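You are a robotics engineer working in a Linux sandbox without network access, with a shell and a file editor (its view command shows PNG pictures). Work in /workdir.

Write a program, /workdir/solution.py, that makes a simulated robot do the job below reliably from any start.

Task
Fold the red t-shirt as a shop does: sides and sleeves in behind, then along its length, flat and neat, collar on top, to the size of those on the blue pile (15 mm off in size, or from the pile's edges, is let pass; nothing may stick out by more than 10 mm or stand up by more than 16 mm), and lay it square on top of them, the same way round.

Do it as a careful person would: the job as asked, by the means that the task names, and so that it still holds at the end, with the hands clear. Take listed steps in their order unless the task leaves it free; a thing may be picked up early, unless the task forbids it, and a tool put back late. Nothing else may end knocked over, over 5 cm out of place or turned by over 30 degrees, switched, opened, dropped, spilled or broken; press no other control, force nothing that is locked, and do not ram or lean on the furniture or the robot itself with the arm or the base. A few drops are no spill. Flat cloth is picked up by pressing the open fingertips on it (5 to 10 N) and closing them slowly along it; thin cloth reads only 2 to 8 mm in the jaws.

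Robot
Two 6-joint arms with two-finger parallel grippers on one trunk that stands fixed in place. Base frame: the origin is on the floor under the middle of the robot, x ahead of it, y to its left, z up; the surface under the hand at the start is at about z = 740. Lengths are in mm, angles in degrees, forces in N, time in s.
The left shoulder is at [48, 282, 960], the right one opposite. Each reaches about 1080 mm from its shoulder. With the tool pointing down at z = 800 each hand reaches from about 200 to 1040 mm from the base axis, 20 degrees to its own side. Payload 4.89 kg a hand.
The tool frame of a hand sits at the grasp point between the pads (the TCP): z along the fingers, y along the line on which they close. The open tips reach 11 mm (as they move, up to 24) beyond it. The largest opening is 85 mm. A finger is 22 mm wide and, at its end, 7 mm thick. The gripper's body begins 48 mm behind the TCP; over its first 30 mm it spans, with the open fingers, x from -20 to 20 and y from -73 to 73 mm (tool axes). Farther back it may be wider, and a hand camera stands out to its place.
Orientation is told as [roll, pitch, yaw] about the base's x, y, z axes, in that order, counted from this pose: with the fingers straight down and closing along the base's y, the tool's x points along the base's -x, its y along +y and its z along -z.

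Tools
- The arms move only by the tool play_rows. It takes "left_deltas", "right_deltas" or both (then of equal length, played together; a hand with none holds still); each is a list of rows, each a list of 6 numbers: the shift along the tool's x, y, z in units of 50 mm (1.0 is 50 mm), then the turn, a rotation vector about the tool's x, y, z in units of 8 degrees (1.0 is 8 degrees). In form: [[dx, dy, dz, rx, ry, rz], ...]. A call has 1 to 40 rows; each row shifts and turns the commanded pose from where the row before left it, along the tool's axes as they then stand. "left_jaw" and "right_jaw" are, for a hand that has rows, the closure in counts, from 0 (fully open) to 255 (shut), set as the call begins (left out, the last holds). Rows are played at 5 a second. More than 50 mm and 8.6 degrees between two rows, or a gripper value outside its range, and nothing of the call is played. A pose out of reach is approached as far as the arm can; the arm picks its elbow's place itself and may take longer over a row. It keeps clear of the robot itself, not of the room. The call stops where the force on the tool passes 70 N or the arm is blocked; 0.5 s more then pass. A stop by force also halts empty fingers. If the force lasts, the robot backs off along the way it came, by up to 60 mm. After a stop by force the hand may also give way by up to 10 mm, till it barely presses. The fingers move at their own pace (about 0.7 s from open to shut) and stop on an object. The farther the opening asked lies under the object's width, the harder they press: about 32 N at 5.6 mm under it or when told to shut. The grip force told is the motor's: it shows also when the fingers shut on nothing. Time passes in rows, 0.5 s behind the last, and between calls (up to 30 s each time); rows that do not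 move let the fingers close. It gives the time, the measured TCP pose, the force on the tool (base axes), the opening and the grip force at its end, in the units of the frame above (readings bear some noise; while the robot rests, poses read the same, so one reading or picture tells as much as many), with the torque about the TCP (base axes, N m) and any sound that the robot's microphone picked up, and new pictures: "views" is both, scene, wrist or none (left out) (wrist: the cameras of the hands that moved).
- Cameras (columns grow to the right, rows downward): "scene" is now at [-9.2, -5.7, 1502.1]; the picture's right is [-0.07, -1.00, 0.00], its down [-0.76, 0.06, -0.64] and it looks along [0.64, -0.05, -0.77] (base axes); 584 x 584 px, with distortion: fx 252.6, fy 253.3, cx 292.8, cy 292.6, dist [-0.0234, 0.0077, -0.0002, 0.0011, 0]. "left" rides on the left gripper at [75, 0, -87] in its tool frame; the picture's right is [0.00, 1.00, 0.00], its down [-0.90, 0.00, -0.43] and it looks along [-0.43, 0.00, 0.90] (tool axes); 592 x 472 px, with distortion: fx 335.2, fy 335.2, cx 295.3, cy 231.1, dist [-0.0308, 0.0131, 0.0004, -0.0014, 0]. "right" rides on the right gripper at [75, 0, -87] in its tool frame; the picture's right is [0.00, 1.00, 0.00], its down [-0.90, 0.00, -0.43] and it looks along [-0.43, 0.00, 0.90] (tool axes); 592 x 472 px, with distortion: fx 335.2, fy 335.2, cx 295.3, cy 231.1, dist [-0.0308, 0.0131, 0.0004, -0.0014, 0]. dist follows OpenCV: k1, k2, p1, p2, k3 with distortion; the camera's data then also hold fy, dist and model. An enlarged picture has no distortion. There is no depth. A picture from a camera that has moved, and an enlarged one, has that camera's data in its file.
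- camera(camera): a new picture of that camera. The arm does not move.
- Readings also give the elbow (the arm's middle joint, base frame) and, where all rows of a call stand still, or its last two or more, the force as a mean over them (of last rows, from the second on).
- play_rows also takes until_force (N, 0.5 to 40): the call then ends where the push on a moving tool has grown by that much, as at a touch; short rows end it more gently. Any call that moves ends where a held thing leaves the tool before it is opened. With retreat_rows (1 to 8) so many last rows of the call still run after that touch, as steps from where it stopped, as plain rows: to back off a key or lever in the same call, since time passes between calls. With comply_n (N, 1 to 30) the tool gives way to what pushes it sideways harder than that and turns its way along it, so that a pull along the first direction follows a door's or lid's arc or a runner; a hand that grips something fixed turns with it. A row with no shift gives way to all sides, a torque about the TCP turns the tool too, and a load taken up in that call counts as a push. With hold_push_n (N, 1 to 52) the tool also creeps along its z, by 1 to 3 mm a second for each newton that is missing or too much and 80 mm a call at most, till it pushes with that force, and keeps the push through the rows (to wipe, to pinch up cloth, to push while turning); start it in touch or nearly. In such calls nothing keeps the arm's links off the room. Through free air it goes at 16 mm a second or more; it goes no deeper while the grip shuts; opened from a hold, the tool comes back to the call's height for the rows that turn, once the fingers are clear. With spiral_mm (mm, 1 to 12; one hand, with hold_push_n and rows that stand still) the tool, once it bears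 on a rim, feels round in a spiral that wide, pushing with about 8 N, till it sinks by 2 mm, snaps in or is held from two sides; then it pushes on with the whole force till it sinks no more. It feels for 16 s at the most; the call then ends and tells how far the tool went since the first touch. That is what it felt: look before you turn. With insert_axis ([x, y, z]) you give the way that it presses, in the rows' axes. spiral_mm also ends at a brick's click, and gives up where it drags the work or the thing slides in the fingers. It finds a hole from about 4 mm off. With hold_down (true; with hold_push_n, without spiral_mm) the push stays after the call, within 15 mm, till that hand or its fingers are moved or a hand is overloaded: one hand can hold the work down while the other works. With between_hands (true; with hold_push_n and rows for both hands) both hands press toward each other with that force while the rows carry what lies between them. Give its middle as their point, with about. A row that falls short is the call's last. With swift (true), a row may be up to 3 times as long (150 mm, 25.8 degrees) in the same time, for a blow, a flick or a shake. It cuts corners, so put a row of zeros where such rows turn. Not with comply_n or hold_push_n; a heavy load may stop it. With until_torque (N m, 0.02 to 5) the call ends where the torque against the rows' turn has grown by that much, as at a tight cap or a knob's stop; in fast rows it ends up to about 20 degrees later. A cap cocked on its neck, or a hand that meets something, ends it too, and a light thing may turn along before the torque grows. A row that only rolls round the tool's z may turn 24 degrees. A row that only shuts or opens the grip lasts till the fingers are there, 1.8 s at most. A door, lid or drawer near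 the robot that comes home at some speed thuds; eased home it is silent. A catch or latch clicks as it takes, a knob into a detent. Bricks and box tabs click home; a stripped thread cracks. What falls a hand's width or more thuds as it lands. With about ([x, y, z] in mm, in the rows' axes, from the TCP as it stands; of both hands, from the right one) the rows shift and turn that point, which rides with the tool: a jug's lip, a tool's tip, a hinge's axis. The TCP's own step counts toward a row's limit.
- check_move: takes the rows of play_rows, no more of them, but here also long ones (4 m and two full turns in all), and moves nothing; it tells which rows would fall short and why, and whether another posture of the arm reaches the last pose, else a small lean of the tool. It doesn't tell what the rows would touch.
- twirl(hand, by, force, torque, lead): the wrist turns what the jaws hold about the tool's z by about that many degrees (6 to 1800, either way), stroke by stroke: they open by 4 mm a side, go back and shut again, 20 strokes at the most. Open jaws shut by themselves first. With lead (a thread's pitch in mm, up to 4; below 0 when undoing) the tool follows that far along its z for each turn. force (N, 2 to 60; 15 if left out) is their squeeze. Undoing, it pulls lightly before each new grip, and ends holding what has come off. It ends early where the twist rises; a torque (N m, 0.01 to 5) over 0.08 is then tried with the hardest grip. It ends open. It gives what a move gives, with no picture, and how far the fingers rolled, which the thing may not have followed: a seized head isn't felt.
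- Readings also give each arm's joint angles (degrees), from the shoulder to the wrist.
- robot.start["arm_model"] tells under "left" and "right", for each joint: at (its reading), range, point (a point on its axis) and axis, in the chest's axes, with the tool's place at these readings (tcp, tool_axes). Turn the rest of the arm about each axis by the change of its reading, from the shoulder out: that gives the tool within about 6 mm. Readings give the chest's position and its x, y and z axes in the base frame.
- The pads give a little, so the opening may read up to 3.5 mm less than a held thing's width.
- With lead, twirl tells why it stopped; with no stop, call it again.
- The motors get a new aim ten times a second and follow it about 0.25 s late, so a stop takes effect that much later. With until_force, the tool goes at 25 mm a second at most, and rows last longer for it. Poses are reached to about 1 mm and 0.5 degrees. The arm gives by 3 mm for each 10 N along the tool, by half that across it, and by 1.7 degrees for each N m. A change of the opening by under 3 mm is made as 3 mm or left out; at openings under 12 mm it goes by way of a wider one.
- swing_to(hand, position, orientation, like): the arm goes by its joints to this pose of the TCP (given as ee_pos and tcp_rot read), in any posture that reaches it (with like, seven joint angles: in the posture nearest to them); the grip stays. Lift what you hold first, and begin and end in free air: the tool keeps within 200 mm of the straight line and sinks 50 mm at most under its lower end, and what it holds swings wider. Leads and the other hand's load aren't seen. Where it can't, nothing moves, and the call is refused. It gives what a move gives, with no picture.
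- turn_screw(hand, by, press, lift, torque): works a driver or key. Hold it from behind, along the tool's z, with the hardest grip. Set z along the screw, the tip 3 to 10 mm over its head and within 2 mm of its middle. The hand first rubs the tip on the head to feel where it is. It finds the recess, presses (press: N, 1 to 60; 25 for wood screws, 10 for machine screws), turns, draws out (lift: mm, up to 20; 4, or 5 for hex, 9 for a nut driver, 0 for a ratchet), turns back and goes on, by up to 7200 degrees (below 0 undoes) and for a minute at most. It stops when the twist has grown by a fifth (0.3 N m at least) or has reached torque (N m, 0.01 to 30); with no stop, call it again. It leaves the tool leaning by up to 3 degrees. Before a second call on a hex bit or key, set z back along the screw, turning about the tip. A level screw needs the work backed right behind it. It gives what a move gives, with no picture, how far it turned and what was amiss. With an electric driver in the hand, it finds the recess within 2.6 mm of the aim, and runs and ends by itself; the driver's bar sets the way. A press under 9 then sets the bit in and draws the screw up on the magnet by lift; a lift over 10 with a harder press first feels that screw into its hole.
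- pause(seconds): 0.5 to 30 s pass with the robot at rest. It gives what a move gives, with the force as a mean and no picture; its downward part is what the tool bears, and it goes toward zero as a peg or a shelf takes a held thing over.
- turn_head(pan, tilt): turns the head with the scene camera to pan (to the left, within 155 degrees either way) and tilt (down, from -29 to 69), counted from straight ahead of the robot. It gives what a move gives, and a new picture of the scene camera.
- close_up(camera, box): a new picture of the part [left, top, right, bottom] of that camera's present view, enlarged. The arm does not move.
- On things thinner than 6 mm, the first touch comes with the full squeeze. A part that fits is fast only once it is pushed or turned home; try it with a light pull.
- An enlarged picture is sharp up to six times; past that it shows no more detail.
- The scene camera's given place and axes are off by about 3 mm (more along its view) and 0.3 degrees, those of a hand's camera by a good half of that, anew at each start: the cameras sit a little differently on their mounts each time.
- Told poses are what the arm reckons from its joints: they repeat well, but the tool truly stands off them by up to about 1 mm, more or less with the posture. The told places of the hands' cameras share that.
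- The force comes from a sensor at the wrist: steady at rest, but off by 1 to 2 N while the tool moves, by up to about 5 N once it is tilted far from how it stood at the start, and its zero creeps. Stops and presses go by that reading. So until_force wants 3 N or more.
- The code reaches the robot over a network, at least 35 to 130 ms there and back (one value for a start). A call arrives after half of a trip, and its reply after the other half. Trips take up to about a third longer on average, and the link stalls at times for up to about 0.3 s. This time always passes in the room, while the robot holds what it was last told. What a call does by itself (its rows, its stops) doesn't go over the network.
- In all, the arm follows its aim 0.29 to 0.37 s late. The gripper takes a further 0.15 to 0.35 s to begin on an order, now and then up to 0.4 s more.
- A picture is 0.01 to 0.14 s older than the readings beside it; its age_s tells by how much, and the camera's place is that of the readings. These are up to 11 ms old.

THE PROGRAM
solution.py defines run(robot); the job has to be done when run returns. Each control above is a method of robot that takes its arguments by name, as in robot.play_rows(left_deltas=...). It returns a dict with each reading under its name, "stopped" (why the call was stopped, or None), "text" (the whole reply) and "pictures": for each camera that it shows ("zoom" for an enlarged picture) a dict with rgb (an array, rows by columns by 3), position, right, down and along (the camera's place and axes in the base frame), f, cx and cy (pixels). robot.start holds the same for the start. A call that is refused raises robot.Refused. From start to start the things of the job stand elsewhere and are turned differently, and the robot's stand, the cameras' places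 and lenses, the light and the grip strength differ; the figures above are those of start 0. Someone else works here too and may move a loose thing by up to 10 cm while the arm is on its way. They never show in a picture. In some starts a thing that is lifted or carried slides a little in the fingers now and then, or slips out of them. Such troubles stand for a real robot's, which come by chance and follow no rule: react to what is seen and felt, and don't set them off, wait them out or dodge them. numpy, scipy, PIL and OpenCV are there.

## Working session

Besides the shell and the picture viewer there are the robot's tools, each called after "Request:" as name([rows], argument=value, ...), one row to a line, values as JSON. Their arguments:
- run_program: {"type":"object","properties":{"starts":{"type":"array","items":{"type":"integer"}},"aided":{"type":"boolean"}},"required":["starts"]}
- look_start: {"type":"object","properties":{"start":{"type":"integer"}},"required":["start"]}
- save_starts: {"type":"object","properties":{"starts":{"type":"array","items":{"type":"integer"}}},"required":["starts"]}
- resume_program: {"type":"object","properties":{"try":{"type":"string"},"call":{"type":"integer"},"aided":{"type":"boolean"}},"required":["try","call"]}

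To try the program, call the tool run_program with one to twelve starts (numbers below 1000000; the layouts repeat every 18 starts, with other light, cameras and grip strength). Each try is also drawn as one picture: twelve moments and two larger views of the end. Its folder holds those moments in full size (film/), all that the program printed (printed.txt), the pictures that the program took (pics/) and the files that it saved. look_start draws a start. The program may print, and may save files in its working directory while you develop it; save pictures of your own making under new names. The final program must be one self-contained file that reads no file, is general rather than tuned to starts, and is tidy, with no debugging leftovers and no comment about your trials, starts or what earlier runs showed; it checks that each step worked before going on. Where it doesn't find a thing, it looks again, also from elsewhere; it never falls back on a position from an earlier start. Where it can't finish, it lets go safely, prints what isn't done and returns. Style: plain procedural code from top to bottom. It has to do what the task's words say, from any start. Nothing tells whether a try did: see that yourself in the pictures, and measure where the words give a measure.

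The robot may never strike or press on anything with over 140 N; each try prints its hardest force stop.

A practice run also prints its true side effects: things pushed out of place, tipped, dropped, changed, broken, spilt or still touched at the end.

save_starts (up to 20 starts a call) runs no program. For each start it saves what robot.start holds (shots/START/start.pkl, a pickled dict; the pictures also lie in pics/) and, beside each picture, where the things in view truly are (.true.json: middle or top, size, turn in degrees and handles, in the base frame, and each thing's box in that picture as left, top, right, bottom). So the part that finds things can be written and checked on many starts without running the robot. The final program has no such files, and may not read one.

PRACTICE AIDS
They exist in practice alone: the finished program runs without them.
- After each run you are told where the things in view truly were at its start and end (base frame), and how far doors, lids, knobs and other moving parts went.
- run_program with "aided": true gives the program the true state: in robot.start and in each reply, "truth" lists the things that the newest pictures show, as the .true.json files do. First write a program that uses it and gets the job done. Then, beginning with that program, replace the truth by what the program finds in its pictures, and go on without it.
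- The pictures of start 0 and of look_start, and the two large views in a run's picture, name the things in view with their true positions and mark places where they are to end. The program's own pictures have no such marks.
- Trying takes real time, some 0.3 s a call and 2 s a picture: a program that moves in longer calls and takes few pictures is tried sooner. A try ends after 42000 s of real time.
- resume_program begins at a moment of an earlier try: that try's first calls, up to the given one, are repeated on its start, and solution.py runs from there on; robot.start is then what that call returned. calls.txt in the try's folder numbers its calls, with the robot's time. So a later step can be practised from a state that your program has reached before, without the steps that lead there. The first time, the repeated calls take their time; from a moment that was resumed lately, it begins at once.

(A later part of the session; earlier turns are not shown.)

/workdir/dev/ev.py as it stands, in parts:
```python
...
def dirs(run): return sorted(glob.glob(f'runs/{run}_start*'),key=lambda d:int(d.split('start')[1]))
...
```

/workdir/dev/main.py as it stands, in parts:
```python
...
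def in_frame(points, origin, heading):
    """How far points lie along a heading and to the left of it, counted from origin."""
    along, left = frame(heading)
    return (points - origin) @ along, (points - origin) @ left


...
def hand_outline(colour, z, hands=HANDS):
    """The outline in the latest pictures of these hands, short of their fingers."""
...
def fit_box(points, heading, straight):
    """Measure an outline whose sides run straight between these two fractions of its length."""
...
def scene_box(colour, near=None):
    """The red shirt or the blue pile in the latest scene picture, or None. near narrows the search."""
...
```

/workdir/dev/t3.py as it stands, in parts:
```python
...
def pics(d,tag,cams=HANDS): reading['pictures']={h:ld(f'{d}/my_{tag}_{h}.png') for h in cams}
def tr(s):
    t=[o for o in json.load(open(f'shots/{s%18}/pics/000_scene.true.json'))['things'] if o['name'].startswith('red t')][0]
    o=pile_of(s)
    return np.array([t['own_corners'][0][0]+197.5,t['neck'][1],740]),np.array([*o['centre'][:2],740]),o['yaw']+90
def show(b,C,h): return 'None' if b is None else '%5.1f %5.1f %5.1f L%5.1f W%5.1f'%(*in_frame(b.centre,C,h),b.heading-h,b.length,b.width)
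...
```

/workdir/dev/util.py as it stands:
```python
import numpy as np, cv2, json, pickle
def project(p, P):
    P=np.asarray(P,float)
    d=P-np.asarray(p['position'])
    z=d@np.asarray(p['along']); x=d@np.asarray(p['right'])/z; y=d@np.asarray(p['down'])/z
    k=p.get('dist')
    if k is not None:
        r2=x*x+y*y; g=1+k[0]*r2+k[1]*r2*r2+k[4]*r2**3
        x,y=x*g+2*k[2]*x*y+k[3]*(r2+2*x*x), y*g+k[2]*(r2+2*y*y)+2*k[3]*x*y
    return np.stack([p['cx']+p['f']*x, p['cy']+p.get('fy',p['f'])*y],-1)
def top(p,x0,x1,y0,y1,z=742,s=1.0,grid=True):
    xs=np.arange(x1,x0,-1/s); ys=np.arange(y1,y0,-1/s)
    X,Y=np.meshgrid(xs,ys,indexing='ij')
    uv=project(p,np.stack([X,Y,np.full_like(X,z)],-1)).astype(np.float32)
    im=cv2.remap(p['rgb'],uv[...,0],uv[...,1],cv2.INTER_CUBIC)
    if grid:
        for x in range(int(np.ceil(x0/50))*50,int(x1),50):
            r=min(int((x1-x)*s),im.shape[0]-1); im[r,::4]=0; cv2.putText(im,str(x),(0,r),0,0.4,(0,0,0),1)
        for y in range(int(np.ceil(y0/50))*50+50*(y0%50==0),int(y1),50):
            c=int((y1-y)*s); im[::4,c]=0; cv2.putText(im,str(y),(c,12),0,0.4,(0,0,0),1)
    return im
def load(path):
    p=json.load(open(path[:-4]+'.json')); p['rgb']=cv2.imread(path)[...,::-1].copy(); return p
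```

```bash
cd /workdir; cat dev/prof.py; echo -----; cat dev/ev.py; echo -----; cat dev/crop.py; echo ----; sed -n 1,40p dev/t3.py; cat runs/008_start109/log.txt | cut -c1-250 | head -70
```

```text
from t3 import *
import re
def sides(u,v,at,w=8):
    k=abs(u-at)<w
    if k.sum()<4 or v[k].max()<50 or v[k].min()>-50: return np.nan,np.nan
    return np.median(v[k&(v>v[k].max()-6)]),-np.median(v[k&(v<v[k].min()+6)])
for run in sys.argv[1:]:
  for d in dirs(run):
    s=int(d.split('start')[1]); C,P,psi=tr(s); old=run=='005'
    var=[l for l in open(d+'/log.txt') if l.startswith('variant')]; var=var[0].split(' ',2)[2].strip() if var else ''
    try:
        pics(d,'strip' if old else 'measurestrip1'); st=fit_box(hand_outline('red',746),65,(.05,.8)); u,v=in_frame(st.points,st.centre,st.heading); u+=st.length/2
        a=[sum(sides(u,v,x)) for x in (20,70,230,290,345)]
        t=truth(d,'strip' if old else 'measurestrip1')
        pics(d,'top' if old else 'inspect1',['right']); u,v=in_frame(hand_outline('red',799,['right']),P,psi)
        b=[sides(u,v,x) for x in (-75,-30,15,55)]
        t2=truth(d,'top' if old else 'inspect1')
        hem=lambda t:(np.linalg.norm(np.subtract(*t['own_corners'][:2]))+301)/2
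        print('%3d %-26s strip'%(s,var),' '.join('%3.0f'%x for x in a),'| packet',' '.join('%3.0f'%sum(x) for x in b),'| box %4.0f %3.0f %4.0f %3.0f W%3.0f'%(u.min(),u.max(),v.min(),v.max(),np.ptp(v)),
          '| hem %3.0f>%3.0f top %2.0f>%2.0f'%(hem(t),hem(t2),t['top_z']-740,t2['top_z']-781) if t and t2 else '')
    except FileNotFoundError: print(s,var,'incomplete')
-----
# ev.py run tag cam z : top-down pictures in the true pile frame
import sys,glob,json,os; sys.path.insert(0,'dev')
from util import *
from final_top import rect,pile_of
def truth(d,tag,name='red'):
    o=None
    for l in open(d+'/log.txt'):
        if l.startswith('TRUTH '+tag+' '):
            t=json.loads(l.split(' ',2)[2])
            if t['name'].startswith(name): o=t
    return o
def dirs(run): return sorted(glob.glob(f'runs/{run}_start*'),key=lambda d:int(d.split('start')[1]))
if __name__=='__main__':
    run,tag,z=sys.argv[1],sys.argv[2],float(sys.argv[3]); ims=[]; S=1.7
    for d in dirs(run):
        s=int(d.split('start')[1]); o=pile_of(s)
        if not os.path.exists(f'{d}/my_{tag}.png'): continue
        p=load(f'{d}/my_{tag}.png')
        im=rect(p,o['centre'],np.radians(o['yaw']+90),-125,125,-125,125,z,S)
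        for m,c in ((0,(0,0,0)),(10,(255,255,255))):
            cv2.rectangle(im,(int((125-90-m)*S),int((125-99.5-m)*S)),(int((125+90+m)*S),int((125+99.5+m)*S)),c,1)
        t=truth(d,tag.rsplit('_',1)[0])
        cv2.putText(im,str(s)+(' top %d'%(t['top_z']-781) if t else ''),(3,18),0,0.6,(0,0,0),2); ims.append(im)
    while len(ims)%4: ims.append(ims[0]*0)
    cv2.imwrite('dev/t.png',np.vstack([np.hstack(ims[i:i+4]) for i in range(0,len(ims),4)])[...,::-1])
-----
# crop.py run tag cols width x0 y0 x1 y1 [starts]
import sys,glob,cv2,numpy as np,os
run,tag,cols,w=sys.argv[1],sys.argv[2],int(sys.argv[3]),int(sys.argv[4]); x0,y0,x1,y1=map(int,sys.argv[5:9])
ds=sorted(glob.glob(f'runs/{run}_start*'),key=lambda d:int(d.split('start')[1]))
if len(sys.argv)>9: ds=[f'runs/{run}_start{s}' for s in sys.argv[9:]]
ims=[]
for d in ds:
  for t in tag.split(','):
    if not os.path.exists(f'{d}/my_{t}.png'): continue
    im=cv2.imread(f'{d}/my_{t}.png')[y0:y1,x0:x1]
    im=cv2.resize(im,(w,int((y1-y0)*w/(x1-x0))),interpolation=cv2.INTER_CUBIC if w>x1-x0 else cv2.INTER_AREA)
    lab=d.split('start')[1]+(' '+t if ',' in tag else '')
    cv2.putText(im,lab,(3,16),0,0.55,(255,255,255),3); cv2.putText(im,lab,(3,16),0,0.55,(0,0,0),1); ims.append(im)
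while len(ims)%cols: ims.append(ims[0]*0)
cv2.imwrite('dev/m1.png',np.vstack([np.hstack(ims[i:i+cols]) for i in range(0,len(ims),cols)]))
----
import sys,glob,json,pickle; sys.path.insert(0,'dev')
from util import *
from final_top import pile_of,rect
from ev import truth,dirs
g={}; exec(open('dev/main.py').read(),g); globals().update({k:v for k,v in g.items() if k[0]!='_'})
def ld(f):
    p=load(f); return {k:(np.array(v) if isinstance(v,list) else v) for k,v in p.items()}
def pics(d,tag,cams=HANDS): reading['pictures']={h:ld(f'{d}/my_{tag}_{h}.png') for h in cams}
def tr(s):
    t=[o for o in json.load(open(f'shots/{s%18}/pics/000_scene.true.json'))['things'] if o['name'].startswith('red t')][0]
    o=pile_of(s)
    return np.array([t['own_corners'][0][0]+197.5,t['neck'][1],740]),np.array([*o['centre'][:2],740]),o['yaw']+90
def show(b,C,h): return 'None' if b is None else '%5.1f %5.1f %5.1f L%5.1f W%5.1f'%(*in_frame(b.centre,C,h),b.heading-h,b.length,b.width)
if __name__=='__main__':
  E=[]
  for f in sorted(glob.glob('shots/*/start.pkl'),key=lambda f:int(f.split('/')[1])):
    s=int(f.split('/')[1]); reading.update(pickle.load(open(f,'rb'))); C,P,psi=tr(s)
    a,b=scene_box('red'),scene_box('blue')
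    if a is None or b is None: print(s,a,b); continue
    E.append([*(a.centre-C)[:2],a.heading,a.length,a.width,*(b.centre-P)[:2],b.heading-psi,b.length,b.width])
  print(np.min(E,0).round(1),np.max(E,0).round(1),sep='\n')
  for d in dirs('005'):
    s=int(d.split('start')[1]); C,P,psi=tr(s)
    pics(d,'hover1'); sh=fit_box(hand_outline('red',743),0,(.02,.5)); u,v=in_frame(sh.points,C,0)
    pics(d,'survey'); b=fit_box(hand_outline('blue',772,['right']),0,(.25,.8))
    pics(d,'flap'); W=C+[-47.5,72,0]; uu,vv=in_frame(hand_outline('red',743,['right']),W,65); e=vv[(uu+12>-171-5)&(vv+90>-40)]+90
    pics(d,'strip'); st=fit_box(hand_outline('red',746),65,(.05,.8))
    pics(d,'top'); a,c=in_frame(hand_outline('red',796,['right']),P,psi)
    print(s,'shirt',show(sh,C,0),'sh %.1f reach %.1f'%(u[abs(v-90)<3].max()+197.5,v.max()),'| pile',show(b,P,psi),'| e %d %.1f'%(len(e),np.percentile(e,85)),'| strip',show(st,W,65),'| top',np.round([a.min(),a.max(),c.min(),c.max()]))
variant 109 (40, 'D', 25, 18, 0)
find1 keys ['pictures', 'stopped', 'taken', 'text', 'truth']
RESULT scene_box Box(706.1 32.8 h-0.8 L388.7 W299.9 H0.0)
find2 keys ['pictures', 'stopped', 'taken', 'text', 'truth']
RESULT scene_box Box(595.8 -219.2 h5.1 L198.9 W178.1 H0.0)
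measurepile    t=2.0 real=7 stop=None l [575.5, 283.9, 974.9] [0.0, 0.0, 0.0] F[0.0, 0.2, -0.4] o33.6 | r [595.6, -219.1, 874.4] [0.0, -0.1, 0.0] F[-0.4, -0.2, -0.2] o34.4
measurepile    t=7.2 real=18 stop=stopped in row 23 (right hand): the force on the tool changed by as much as was asked; the commanded pose now lies on the row's line, as far along as the tool got l [575.2, 284.1, 975.0] [0.0, 0.0, 0.0] F[-0.2, 0.3, 
measurepile1   t=9.2 real=27 stop=None l [575.4, 284.0, 975.0] [0.1, 0.0, 0.0] F[0.2, -0.2, -0.4] o33.6 | r [657.6, -219.7, 1052.2] [-0.1, 8.0, 0.0] F[-0.6, -0.5, 0.1] o33.6
RESULT measure_pile Box(598.6 -222.2 h5.7 L202.6 W183.6 H31.0) Box(595.8 -219.2 h5.1 L198.9 W178.1 H0.0)
measureshirt1  t=12.8 real=37 stop=None l [841.9, 100.6, 929.2] [-0.1, -9.9, -0.7] F[0.2, -0.3, 0.4] o33.6 | r [548.6, 55.3, 930.1] [0.2, -0.2, -0.8] F[0.0, -0.6, -0.2] o33.6
RESULT measure_shirt Box(707.0 35.8 h-0.4 L396.7 W297.8 H0.0)
pinch1         t=14.6 real=42 stop=None l [865.2, 127.6, 809.3] [-0.2, -0.2, -0.7] F[0.1, -0.2, 0.1] o33.6 | r [525.1, 129.2, 809.8] [-0.1, 0.1, -0.4] F[0.0, -0.4, 0.1] o33.6
RESULT lies_still True
pinch          t=15.7 real=50 stop=None l [864.0, 127.4, 767.7] [0.4, 0.2, -0.1] F[-0.1, -0.1, -0.4] o33.6 | r [526.9, 130.2, 768.0] [0.0, 0.1, -0.4] F[-0.4, -0.2, 0.1] o33.6
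pinch          t=17.2 real=95 stop=None l [864.1, 127.3, 764.7] [0.2, 0.1, -0.2] F[-2.0, 0.5, 8.2] o34.0 | r [526.8, 130.6, 765.3] [0.0, 0.0, -0.4] F[-1.1, -0.8, 8.1] o33.6
pinch          t=23.2 real=339 stop=None l [864.4, 127.6, 765.6] [0.2, 0.3, -0.3] F[-2.5, -0.9, 8.3] o4.4 | r [527.2, 130.5, 766.7] [0.3, 0.2, -0.4] F[0.8, -1.3, 6.2] o4.4
pinch          t=24.4 real=385 stop=None l [863.8, 127.4, 814.1] [0.2, -0.2, -0.3] F[-0.8, 0.4, -0.7] o4.0 | r [526.0, 129.3, 814.7] [-0.2, 0.1, -0.4] F[0.1, 0.2, -0.2] o4.4
RESULT pinch True
RESULT pick_up_shirt Box(707.0 35.8 h-0.4 L396.7 W297.8 H0.0) 156.7 -181.4
foldsides      t=27.5 real=479 stop=None l [620.7, 301.5, 1090.4] [0.1, 0.1, 65.0] F[-0.7, -0.7, -0.5] o4.0 | r [475.8, -8.1, 1091.4] [-0.2, 0.2, 64.9] F[-0.1, 0.8, -0.7] o4.4
foldsides1     t=31.3 real=608 stop=None l [911.0, 164.9, 857.2] [0.0, 0.0, 64.9] F[0.1, -0.3, -0.2] o4.0 | r [766.6, -142.0, 855.5] [0.0, -0.3, 64.8] F[0.4, 0.8, 0.1] o4.4
foldsides      t=35.9 real=765 stop=None l [631.5, 295.4, 770.4] [-35.1, 0.1, 65.0] F[1.0, -2.8, 2.1] o4.0 | r [486.6, -15.1, 771.3] [-34.9, 0.0, 65.3] F[0.7, 1.0, 1.1] o4.0
foldsides      t=37.5 real=810 stop=None l [631.5, 295.2, 770.5] [-35.1, 0.1, 65.0] F[2.1, -2.0, 3.5] o19.9 | r [486.4, -15.1, 771.1] [-34.8, 0.0, 65.4] F[-0.1, 0.6, 1.5] o19.9
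foldsides      t=38.6 real=827 stop=None l [598.5, 310.8, 820.3] [-35.0, 0.2, 65.0] F[1.4, -2.0, 1.7] o19.9 | r [454.9, 1.6, 821.2] [-35.3, -0.2, 64.9] F[-0.2, 0.6, 0.8] o19.9
RESULT fold_sides Box(649.0 112.9 h65.0 L396.7 W183.6 H0.0)
measurestrip1  t=40.4 real=833 stop=None l [708.7, 238.2, 933.7] [-0.1, -0.3, 65.0] F[0.2, 0.0, -0.4] o19.9 | r [606.0, 20.1, 933.3] [0.1, 0.3, 64.9] F[0.1, -0.5, 0.1] o19.9
RESULT measure_strip Box(648.7 114.9 h64.7 L391.7 W180.6 H0.0)
pickupstrip    t=43.6 real=840 stop=None l [605.4, 235.1, 914.7] [-0.2, -0.1, -25.4] F[0.0, -0.3, -0.2] o19.9 | r [691.8, -5.6, 913.7] [0.0, 0.0, 154.6] F[-0.7, -0.2, -0.3] o19.9
pinch2         t=45.9 real=847 stop=None l [584.3, 131.5, 808.3] [0.3, 0.3, -25.4] F[0.0, -0.2, 0.2] o62.4 | r [702.2, 75.8, 809.3] [0.1, 0.0, 154.6] F[-0.2, 0.0, 0.0] o62.8
RESULT lies_still True
pinch          t=47.0 real=859 stop=None l [584.8, 131.7, 768.4] [-0.2, 0.1, -25.4] F[0.0, 0.1, 0.0] o62.4 | r [702.7, 76.4, 768.7] [0.1, 0.0, 154.6] F[0.2, 0.0, 0.0] o62.8
pinch          t=48.5 real=916 stop=None l [584.7, 131.2, 761.9] [-0.1, 0.0, -25.4] F[-1.5, 0.6, 7.0] o62.8 | r [702.5, 76.2, 762.4] [0.0, 0.0, 154.7] F[-0.6, -0.4, 4.6] o62.8
pinch          t=51.5 real=1062 stop=None l [584.4, 130.9, 768.0] [-0.1, -0.4, -25.1] F[0.1, 0.4, 7.9] o8.0 | r [702.1, 76.1, 768.4] [-0.4, 0.2, 154.7] F[-0.5, -0.5, 6.9] o7.1
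pinch          t=52.7 real=1122 stop=None l [584.1, 131.6, 815.2] [0.1, 0.3, -25.1] F[0.2, 0.1, -0.8] o7.1 | r [702.0, 75.4, 815.8] [0.2, -0.1, 154.7] F[-0.4, 0.2, 0.1] o6.7
RESULT pinch True
RESULT pick_up_strip [643.3 103.4 740. ] 64.7 130.6
foldontopile   t=57.4 real=1345 stop=None l [703.3, -138.8, 970.1] [26.0, -16.5, -92.2] F[1.5, -3.6, 1.5] o7.1 | r [720.4, -283.7, 968.8] [-26.0, -16.3, 103.7] F[0.1, 4.2, 1.1] o6.7
followpile1 keys ['pictures', 'stopped', 'taken', 'text', 'truth']
RESULT scene_box Box(595.9 -219.4 h5.0 L198.6 W177.8 H0.0)
RESULT follow_pile Box(598.6 -222.2 h5.7 L202.6 W183.6 H31.0)
foldontopile   t=61.1 real=1543 stop=None l [512.1, -164.3, 812.1] [20.4, 0.0, -84.4] F[3.4, 0.9, 7.3] o7.6 | r [524.6, -295.0, 811.2] [-20.5, 0.1, 95.5] F[1.6, 1.8, 5.7] o7.1
foldontopile   t=63.4 real=1656 stop=None l [511.9, -164.3, 812.8] [20.8, 0.1, -84.2] F[0.7, -0.7, 1.7] o26.5 | r [524.6, -294.8, 811.9] [-20.8, 0.2, 95.5] F[-0.2, 0.6, 0.7] o26.0
foldontopile   t=65.3 real=1702 stop=None l [552.4, -160.4, 941.0] [-0.6, 0.2, -84.7] F[-0.7, -0.2, -0.4] o26.5 | r [565.5, -291.6, 941.5] [0.7, -0.3, 95.5] F[-0.3, -0.2, -0.2] o26.0
inspect1       t=69.0 real=1714 stop=None l [551.6, 168.3, 989.3] [-0.5, 0.1, -84.7] F[0.0, -0.5, -0.3] o26.5 | r [661.0, -221.7, 1054.4] [-0.2, 7.9, 0.0] F[-0.4, -0.6, -0.1] o26.0
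letgo          t=70.7 real=1719 stop=None l [551.7, 169.0, 989.4] [-0.5, 0.2, -84.7] F[-0.2, -0.7, -0.4] o40.3 | r [660.9, -221.7, 1054.4] [-0.1, 7.9, 0.0] F[-0.6, -1.0, -0.2] o39.9
letgo          t=72.0 real=1722 stop=None l [552.1, 169.6, 1089.1] [-0.5, 0.1, -84.7] F[-0.5, -0.4, -0.5] o40.3 | r [660.7, -221.4, 1154.0] [-0.1, 7.9, 0.0] F[-0.4, -0.8, -0.7] o39.9
side           t=74.0 real=1729 stop=None l [576.1, -8.4, 913.0] [-0.3, -45.0, -84.3] F[0.9, -2.1, -0.6] o40.3 | r [660.9, -222.5, 1055.5] [-0.1, 7.9, 0.0] F[-0.2, -0.8, 0.1] o39.9
run            t=78.0 real=1740 stop=None l [553.0, -158.4, 944.7] [0.1, 0.2, -84.3] F[-0.2, -0.1, 0.0] o44.3 | r [565.6, -293.4, 944.6] [0.2, -0.1, 95.7] F[-0.1, -0.4, 0.0] o44.1
run            t=79.6 real=1774 stop=None l [531.3, -161.5, 809.1] [0.1, -0.5, -84.3] F[-0.5, 0.3, 9.2] o45.1 | r [544.0, -295.9, 809.3] [-0.3, -0.1, 95.7] F[-0.1, 0.1, 10.1] o44.7
press0         t=81.0 real=1864 stop=None l [530.5, -161.6, 809.0] [0.3, -0.5, -84.2] F[0.2, 0.8, 9.7] o45.1 | r [543.8, -295.8, 809.2] [-0.3, -0.1, 95.7] F[-0.1, -0.6, 10.3] o44.7
pat0           t=82.2 real=1914 stop=None l [530.6, -160.5, 880.4] [-0.2, 0.1, -84.2] F[-0.1, -0.3, -0.6] o44.3 | r [543.0, -295.8, 881.7] [0.3, -0.2, 95.7] F[-0.2, -0.2, -0.3] o44.1
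pat0           t=84.0 real=1944 stop=None l [637.4, -150.7, 808.9] [-0.2, 0.0, -84.2] F[-0.5, -0.2, 7.9] o44.7 | r [651.7, -286.0, 809.2] [0.0, 0.4, 95.7] F[-0.2, -0.2, 9.8] o44.7
press1         t=85.3 real=2023 stop=None l [637.1, -150.9, 808.6] [-0.1, 0.0, -84.2] F[-0.2, 0.6, 9.7] o45.1 | r [651.4, -286.0, 809.2] [0.0, 0.4, 95.7] F[-0.4, -0.8, 9.9] o44.3
pat1           t=86.5 real=2066 stop=None l [636.2, -149.9, 879.9] [-0.2, 0.0, -84.7] F[-0.4, -0.1, -0.7] o44.3 | r [649.2, -285.6, 880.6] [-0.1, -0.1, 95.7] F[-0.1, -0.4, -0.1] o44.1
run            t=88.0 real=2074 stop=None l [552.3, -158.4, 945.7] [0.0, -0.1, -84.3] F[0.1, -0.3, -0.6] o44.3 | r [565.2, -293.6, 945.7] [-0.1, -0.1, 95.7] F[0.2, -0.2, 0.2] o44.1
inspect2       t=91.7 real=2085 stop=None l [552.6, 171.8, 996.6] [0.0, 0.1, -84.3] F[0.0, -0.4, -0.1] o44.3 | r [661.6, -222.2, 1053.8] [-0.1, 8.3, 0.0] F[-0.1, -1.3, -0.3] o44.1
```

```bash
cd /workdir; python3 dev/prof.py 008 005; cat > dev/t12.py <<'E'
from t3 import *
for d in dirs('008'):
    s=int(d.split('start')[1]); C,P,psi=tr(s)
    o=[]
    for tag in ('find2','measurepile1','followpile1'):
        pics(d,tag,['scene']); b=scene_box('blue'); o.append(show(b,P,psi))
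    pics(d,'measurepile1',['right']); b=fit_box(hand_outline('blue',772,['right']),psi,(.25,.8))
    print(s,' | '.join(o),'|',show(b,P,psi))
E
python3 dev/t12.py; grep -h "TRUTH inspect1" runs/008_start100/log.txt | cut -c1-900
```

```text
100 (40, 'B', 25, 15, 1)       strip 184 184 182 183 185 | packet 182 184 195 200 | box -103 102 -102 100 W202 
101 (40, 'C', 25, 15, 0)       strip 184 182 185 187 184 | packet 181 186 200 198 | box  -98 103 -104 100 W204 
102 (40, 'D', 25, 12, 1)       strip 174 173 177 177 177 | packet 171 177 186 187 | box  -98  99  -98  90 W189 
103 (0, 'B', 18, 15, 1)        strip 187 188 188 189 190 | packet 193 201 211 207 | box -118  78 -110 108 W218 
104 (0, 'C', 25, 18, 1)        strip 195 195 191 189 181 | packet 191 198 208 202 | box -106  95  -92 118 W210 
105 (0, 'D', 18, 18, 0)        strip 183 183 180 177 176 | packet 173 174 186 191 | box  -99 102  -87 106 W193 
106 (40, 'A', 25, 24, 1)       strip 175 175 176 175 175 | packet 169 175 178 186 | box  -98 103 -104  83 W187 
107 (40, 'B', 18, 12, 0)       strip 180 179 181 180 180 | packet 176 178 187 194 | box -105  94  -98  97 W195 
108 (40, 'C', 18, 24, 1)       strip 187 191 190 190 188 | packet 184 195 204 202 | box -110  81 -105 104 W209 
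109 (40, 'D', 25, 18, 0)       strip 180 181 179 180 181 | packet 177 181 193 199 | box  -97 102 -103  98 W200 
110 (0, 'B', 25, 12, 0)        strip 182 181 184 184 185 | packet 177 181 192 200 | box  -95 103  -86 116 W202 
111 (40, 'B', 25, 18, 1)       strip 173 174 180 179 182 | packet 176 179 185 187 | box  -99 100  -89  99 W188 
  0 (34, 55, 0, 1, 0, 'up')    strip 173 172 166 165 165 | packet 161 163 179 188 | box  -98 100  -92  98 W190 | hem 179>196 top 20>37
  1 (34, 55, 0, 0, 0, 'wipe')  strip 172 172 168 165 159 | packet 168 165 172 176 | box  -94 115  -83  96 W179 | hem 181>192 top 23>36
  2 (43, 55, 0, 0, 0, 'up')    strip 169 168 169 171 171 | packet 159 166 177 180 | box  -96 101  -94  88 W182 | hem 180>186 top 20>34
  3 (25, 70, 0, 1, 0, 'wipe')  strip 172 172 171 172 172 | packet 166 169 177 183 | box  -93 108  -87  97 W184 | hem 179>193 top 20>31
  4 (34, 70, 0, 0, 0, 'up')    strip 173 171 169 171 173 | packet 166 171 184 184 | box  -99 106  -89  98 W187 | hem 181>193 top 22>33
  5 (43, 70, 0, 0, 0, 'wipe')  strip 174 173 173 174 175 | packet 170 173 196 203 | box  -95 106 -107  97 W205 | hem 183>212 top 20>38
  6 (34, 55, 10, 0, 0, 'up')   strip 172 171 172 174 173 | packet 170 172 181 184 | box  -96 101  -92  94 W186 | hem 180>195 top 20>33
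  7 (34, 62, 0, 0, 0, 'wipe')  strip 171 170 170 172 173 | packet 166 170 182 188 | box  -94 107  -92  97 W189 | hem 181>193 top 20>33
  8 (43, 62, 0, 0, 0, 'up')    strip 171 170 165 167 167 | packet 160 167 179 189 | box  -94 103  -97  94 W191 | hem 179>189 top 20>33
  9 (25, 62, 15, 0, 0, 'wipe') strip 172 170 168 168 169 | packet 163 167 174 177 | box  -95 104  -90  89 W179 | hem 179>178 top 20>30
 10 (43, 62, 8, 0, 0, 'up')    strip 169 170 167 169 170 | packet 162 167 179 180 | box  -94 100  -90  92 W182 | hem 178>182 top 20>34
 11 (34, 62, 0, 0, 5, 'wipe')  strip 171 169 171 173 173 | packet 168 170 182 188 | box  -96 105  -91  99 W190 | hem 180>200 top 21>45
100   0.9   6.3   0.1 L200.2 W182.6 |   0.8   6.3   0.1 L200.2 W182.6 |   1.1   6.4   0.1 L200.9 W182.2 |  -2.9  -0.5  -0.3 L193.0 W169.8
101   7.4   2.4  -0.2 L199.3 W178.0 |   7.4   2.4  -0.2 L199.3 W178.0 |   7.4   2.2  -0.3 L199.2 W177.6 |   0.2  -1.0  -0.8 L191.2 W168.4
102   5.0  -0.8   0.9 L200.5 W183.5 |   5.0  -1.1   0.5 L200.2 W183.6 |   4.7  -1.0   0.5 L199.7 W182.2 |  -1.8  -3.1  -0.2 L189.9 W166.5
103   1.7  10.6   0.1 L201.4 W183.1 |   2.2  10.6   0.1 L201.2 W183.4 | None |  -1.5  -0.0  -0.4 L194.0 W171.1
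104   2.2   1.6  -0.8 L200.7 W179.2 |   3.2   1.6  -0.5 L200.6 W179.7 |   2.3   1.0  -0.8 L200.6 W179.6 |  -0.5   1.8  -1.0 L192.5 W169.3
105   1.5   5.9   0.1 L201.7 W177.7 |   1.6   5.5  -0.6 L202.1 W177.0 |   2.0   5.9   0.8 L202.0 W177.2 |  -1.9   1.0  -0.3 L191.6 W168.3
106  -5.7   3.8  -0.4 L194.9 W179.1 |  -5.6   3.9  -0.4 L194.9 W179.0 |  -5.6   3.6  -0.7 L195.2 W178.9 |   0.0  -4.6  -0.5 L191.6 W169.4
107  -9.2   2.5  -0.5 L200.3 W180.8 |  -9.2   2.8  -0.7 L200.2 W180.5 |  -7.9   2.6  -0.6 L203.0 W180.1 |  -3.3  -0.6  -0.8 L191.7 W168.8
108  -4.8   0.7  -0.1 L197.2 W179.7 |  -3.5   0.7  -0.1 L198.5 W179.7 |  -3.1   0.6   0.1 L198.5 W179.2 |  -1.3  -2.6  -0.2 L192.1 W167.6
109  -2.9   3.2  -0.9 L198.9 W178.1 |  -2.7   3.2  -0.9 L198.6 W178.0 |  -2.8   2.9  -1.0 L198.6 W177.8 |  -0.5  -0.0  -0.3 L190.5 W168.2
110   6.8   4.1  -1.1 L204.4 W180.7 |   7.1   4.1  -1.1 L203.7 W181.3 |   7.5   3.8  -1.1 L203.1 W180.2 |   0.9   1.8  -0.5 L190.8 W167.1
111   7.8  -1.1   0.9 L200.7 W184.7 |   8.1  -1.2   0.9 L200.5 W184.9 |   7.7  -1.1   0.8 L199.3 W184.7 |   0.4  -0.3  -0.1 L192.2 W168.4
```

```bash
cd /workdir; grep -h "TRUTH top" runs/005_start9/log.txt | cut -c1-1200; grep -h "TRUTH strip" runs/005_start9/log.txt | cut -c1-1200; grep -n "followpile\|RESULT scene_box" runs/008_start103/log.txt | cut -c1-200; python3 dev/crop.py 008 followpile1_scene 4 380 280 180 520 420 103 100 110 108
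```

```text
TRUTH top {"name": "red t-shirt", "centre": [496.0, -340.0, 792.0], "corners": [[402.0, -410.0, 785.0], [573.0, -441.0, 789.0], [595.0, -271.0, 795.0], [423.0, -245.0, 802.0]], "top_z": 811.0, "own_corners": [[591.0, -313.0, 795.0], [583.0, -368.0, 790.0], [544.0, -343.0, 787.0], [526.0, -377.0, 796.0]], "lies_open": 0.29, "neck": [591.0, -358.0, 790.0]}
TRUTH top {"name": "folded blue t-shirt", "centre": [498.0, -340.0, 770.0], "size": [180.0, 199.0, 20.0], "yaw": -98.0, "tilt": 0, "foot_top_z": [760.0, 781.0]}
TRUTH top {"name": "folded blue t-shirt", "centre": [504.0, -335.0, 750.0], "size": [180.0, 199.0, 20.0], "yaw": -100.0, "tilt": 0, "foot_top_z": [740.0, 760.0]}
TRUTH strip {"name": "red t-shirt", "centre": [576.0, 11.0, 746.0], "corners": [[415.0, -138.0, 756.0], [569.0, -209.0, 748.0], [723.0, 137.0, 750.0], [574.0, 195.0, 752.0]], "top_z": 760.0, "own_corners": [[457.0, -159.0, 742.0], [510.0, -179.0, 741.0], [562.0, 123.0, 741.0], [661.0, 80.0, 749.0]], "lies_open": 0.55, "neck": [655.0, 170.0, 742.0]}
TRUTH strip {"name": "folded blue t-shirt", "centre": [498.0, -340.0, 770.0], "size": [180.0, 199.0, 20.0], "yaw": -98.0, "tilt": 0, "foot_top_z": [760.0, 781.0]}
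TRUTH strip {"name": "folded blue t-shirt", "centre": [504.0, -335.0, 750.0], "size": [180.0, 199.0, 20.0], "yaw": -100.0, "tilt": 0, "foot_top_z": [740.0, 760.0]}
TRUTH strip {"name": "red t-shirt", "centre": [576.0, 11.0, 746.0], "corners": [[415.0, -138.0, 756.0], [569.0, -209.0, 748.0], [723.0, 137.0, 750.0], [574.0, 195.0, 752.0]], "top_z": 760.0, "own_corners": [[457.0, -159.0, 742.0], [510.0, -179.0, 741.0], [562.0, 123.0, 741.0], [661.0, 80.0, 749.0]], "lies_open": 0.55, "neck": [655.0, 170.0, 742.0]}
TRUTH strip {"name": "folded blue t-shirt", "centre": [498.0, -340.0, 770.0], "size": [180.0, 199.0, 20.0], "yaw": -98.0, "tilt": 0, "foot_top_z": [760.0, 781.0]}
TRUTH strip {"name": "folded blue t-shirt", "centre": [504.0, -335.0, 750.0], "size": [180.0, 199.0, 20.0], "yaw": -100.0, "tilt": 0, "foot_top_z": [740.0, 760.0]}
3:RESULT scene_box Box(609.5 -5.5 h0.3 L398.8 W299.0 H0.0)
5:RESULT scene_box Box(498.5 -284.3 h6.1 L201.4 W183.1 H0.0)
38:followpile1 keys ['pictures', 'stopped', 'taken', 'text', 'truth']
39:RESULT scene_box Box(498.3 -284.6 h5.5 L200.2 W183.6 H0.0)
```

View /workdir/dev/m1.png

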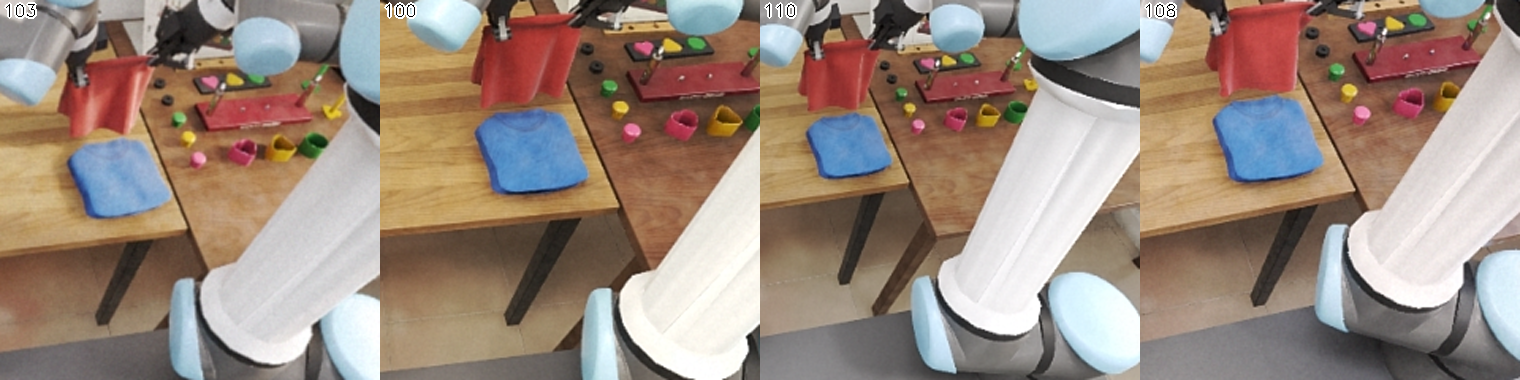

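```bash
cd /workdir; cat > dev/t13.py <<'E'
from t3 import *
def sides(u,v,at,w=8):
    k=abs(u-at)<w
    if k.sum()<4 or v[k].max()<50 or v[k].min()>-50: return np.nan,np.nan
    return np.median(v[k&(v>v[k].max()-6)]),-np.median(v[k&(v<v[k].min()+6)])
for run in ('005','008'):
  for d in dirs(run):
    s=int(d.split('start')[1]); C,P,psi=tr(s); old=run=='005'
    pics(d,'top' if old else 'inspect1',['right']); u,v=in_frame(hand_outline('red',799,['right']),P,psi)
    b=np.array([sides(u,v,x) for x in (-80,-55,-30,-5,20,45,65)])
    print(s,'L',b[:,0].round(),'R',b[:,1].round())
E
python3 dev/t13.py; python3 dev/crop.py 008 side_left 3 520 100 40 500 260 102 106 111 109 107 100
```

```text
0 L [82. 81. 80. 84. 92. 96. 96.] R [79. 79. 83. 87. 89. 91. 91.]
1 L [86. 84. 83. 87. 91. 94. 95.] R [81. 82. 82. 82. 82. 82. 80.]
2 L [82. 79. 80. 83. 87. 87. 84.] R [77. 81. 86. 89. 91. 93. 93.]
3 L [83. 85. 84. 87. 92. 96. 97.] R [83. 84. 85. 86. 86. 87. 86.]
4 L [84. 84. 85. 91. 96. 97. 95.] R [83. 84. 86. 87. 88. 87. 87.]
5 L [83. 83. 83. 85. 92. 96. 95.] R [ 86.  87.  90.  95. 105. 107. 106.]
6 L [86. 85. 86. 89. 93. 94. 91.] R [84. 83. 86. 88. 89. 91. 91.]
7 L [83. 81. 84. 88. 94. 97. 95.] R [83. 84. 86. 88. 89. 91. 90.]
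8 L [83. 81. 82. 83. 89. 92. 92.] R [77. 79. 85. 89. 92. 96. 97.]
9 L [82. 81. 80. 83. 86. 88. 86.] R [81. 85. 86. 88. 88. 89. 89.]
10 L [82. 81. 83. 88. 91. 92. 90.] R [80. 79. 84. 86. 88. 89. 89.]
11 L [86. 85. 87. 92. 97. 99. 96.] R [82. 83. 83. 84. 87. 89. 90.]
100 L [91. 91. 92. 95. 98. 99. 99.] R [ 90.  90.  92.  95.  98. 100. 101.]
101 L [ 89.  88.  93.  98. 100.  99.  92.] R [ 93.  94.  93.  97. 101. 103. 101.]
102 L [86. 83. 85. 88. 90. 90. 89.] R [86. 90. 92. 94. 96. 97. 97.]
103 L [ 94.  95.  99. 102. 105. 106.  79.] R [ 99. 101. 102. 105. 106. 109. 107.]
104 L [105. 106. 110. 115. 117. 116. 104.] R [87. 86. 88. 90. 91. 91. 89.]
105 L [ 91.  90.  92.  96. 102. 105. 105.] R [83. 85. 83. 84. 85. 86. 84.]
106 L [79. 80. 79. 78. 81. 83. 82.] R [ 90.  95.  96.  97.  99. 101. 104.]
107 L [88. 87. 87. 91. 93. 96. 96.] R [87. 90. 91. 93. 94. 96. 97.]
108 L [ 88.  89.  93.  96. 100. 102.  91.] R [ 96.  99. 102. 103. 105. 105.  99.]
109 L [90. 90. 89. 92. 96. 97. 97.] R [ 84.  87.  92.  96.  98. 101. 102.]
110 L [ 94.  95.  96. 102. 107. 113. 114.] R [83. 86. 85. 85. 85. 85. 85.]
111 L [91. 90. 92. 95. 98. 99. 98.] R [85. 86. 87. 87. 88. 88. 88.]
```

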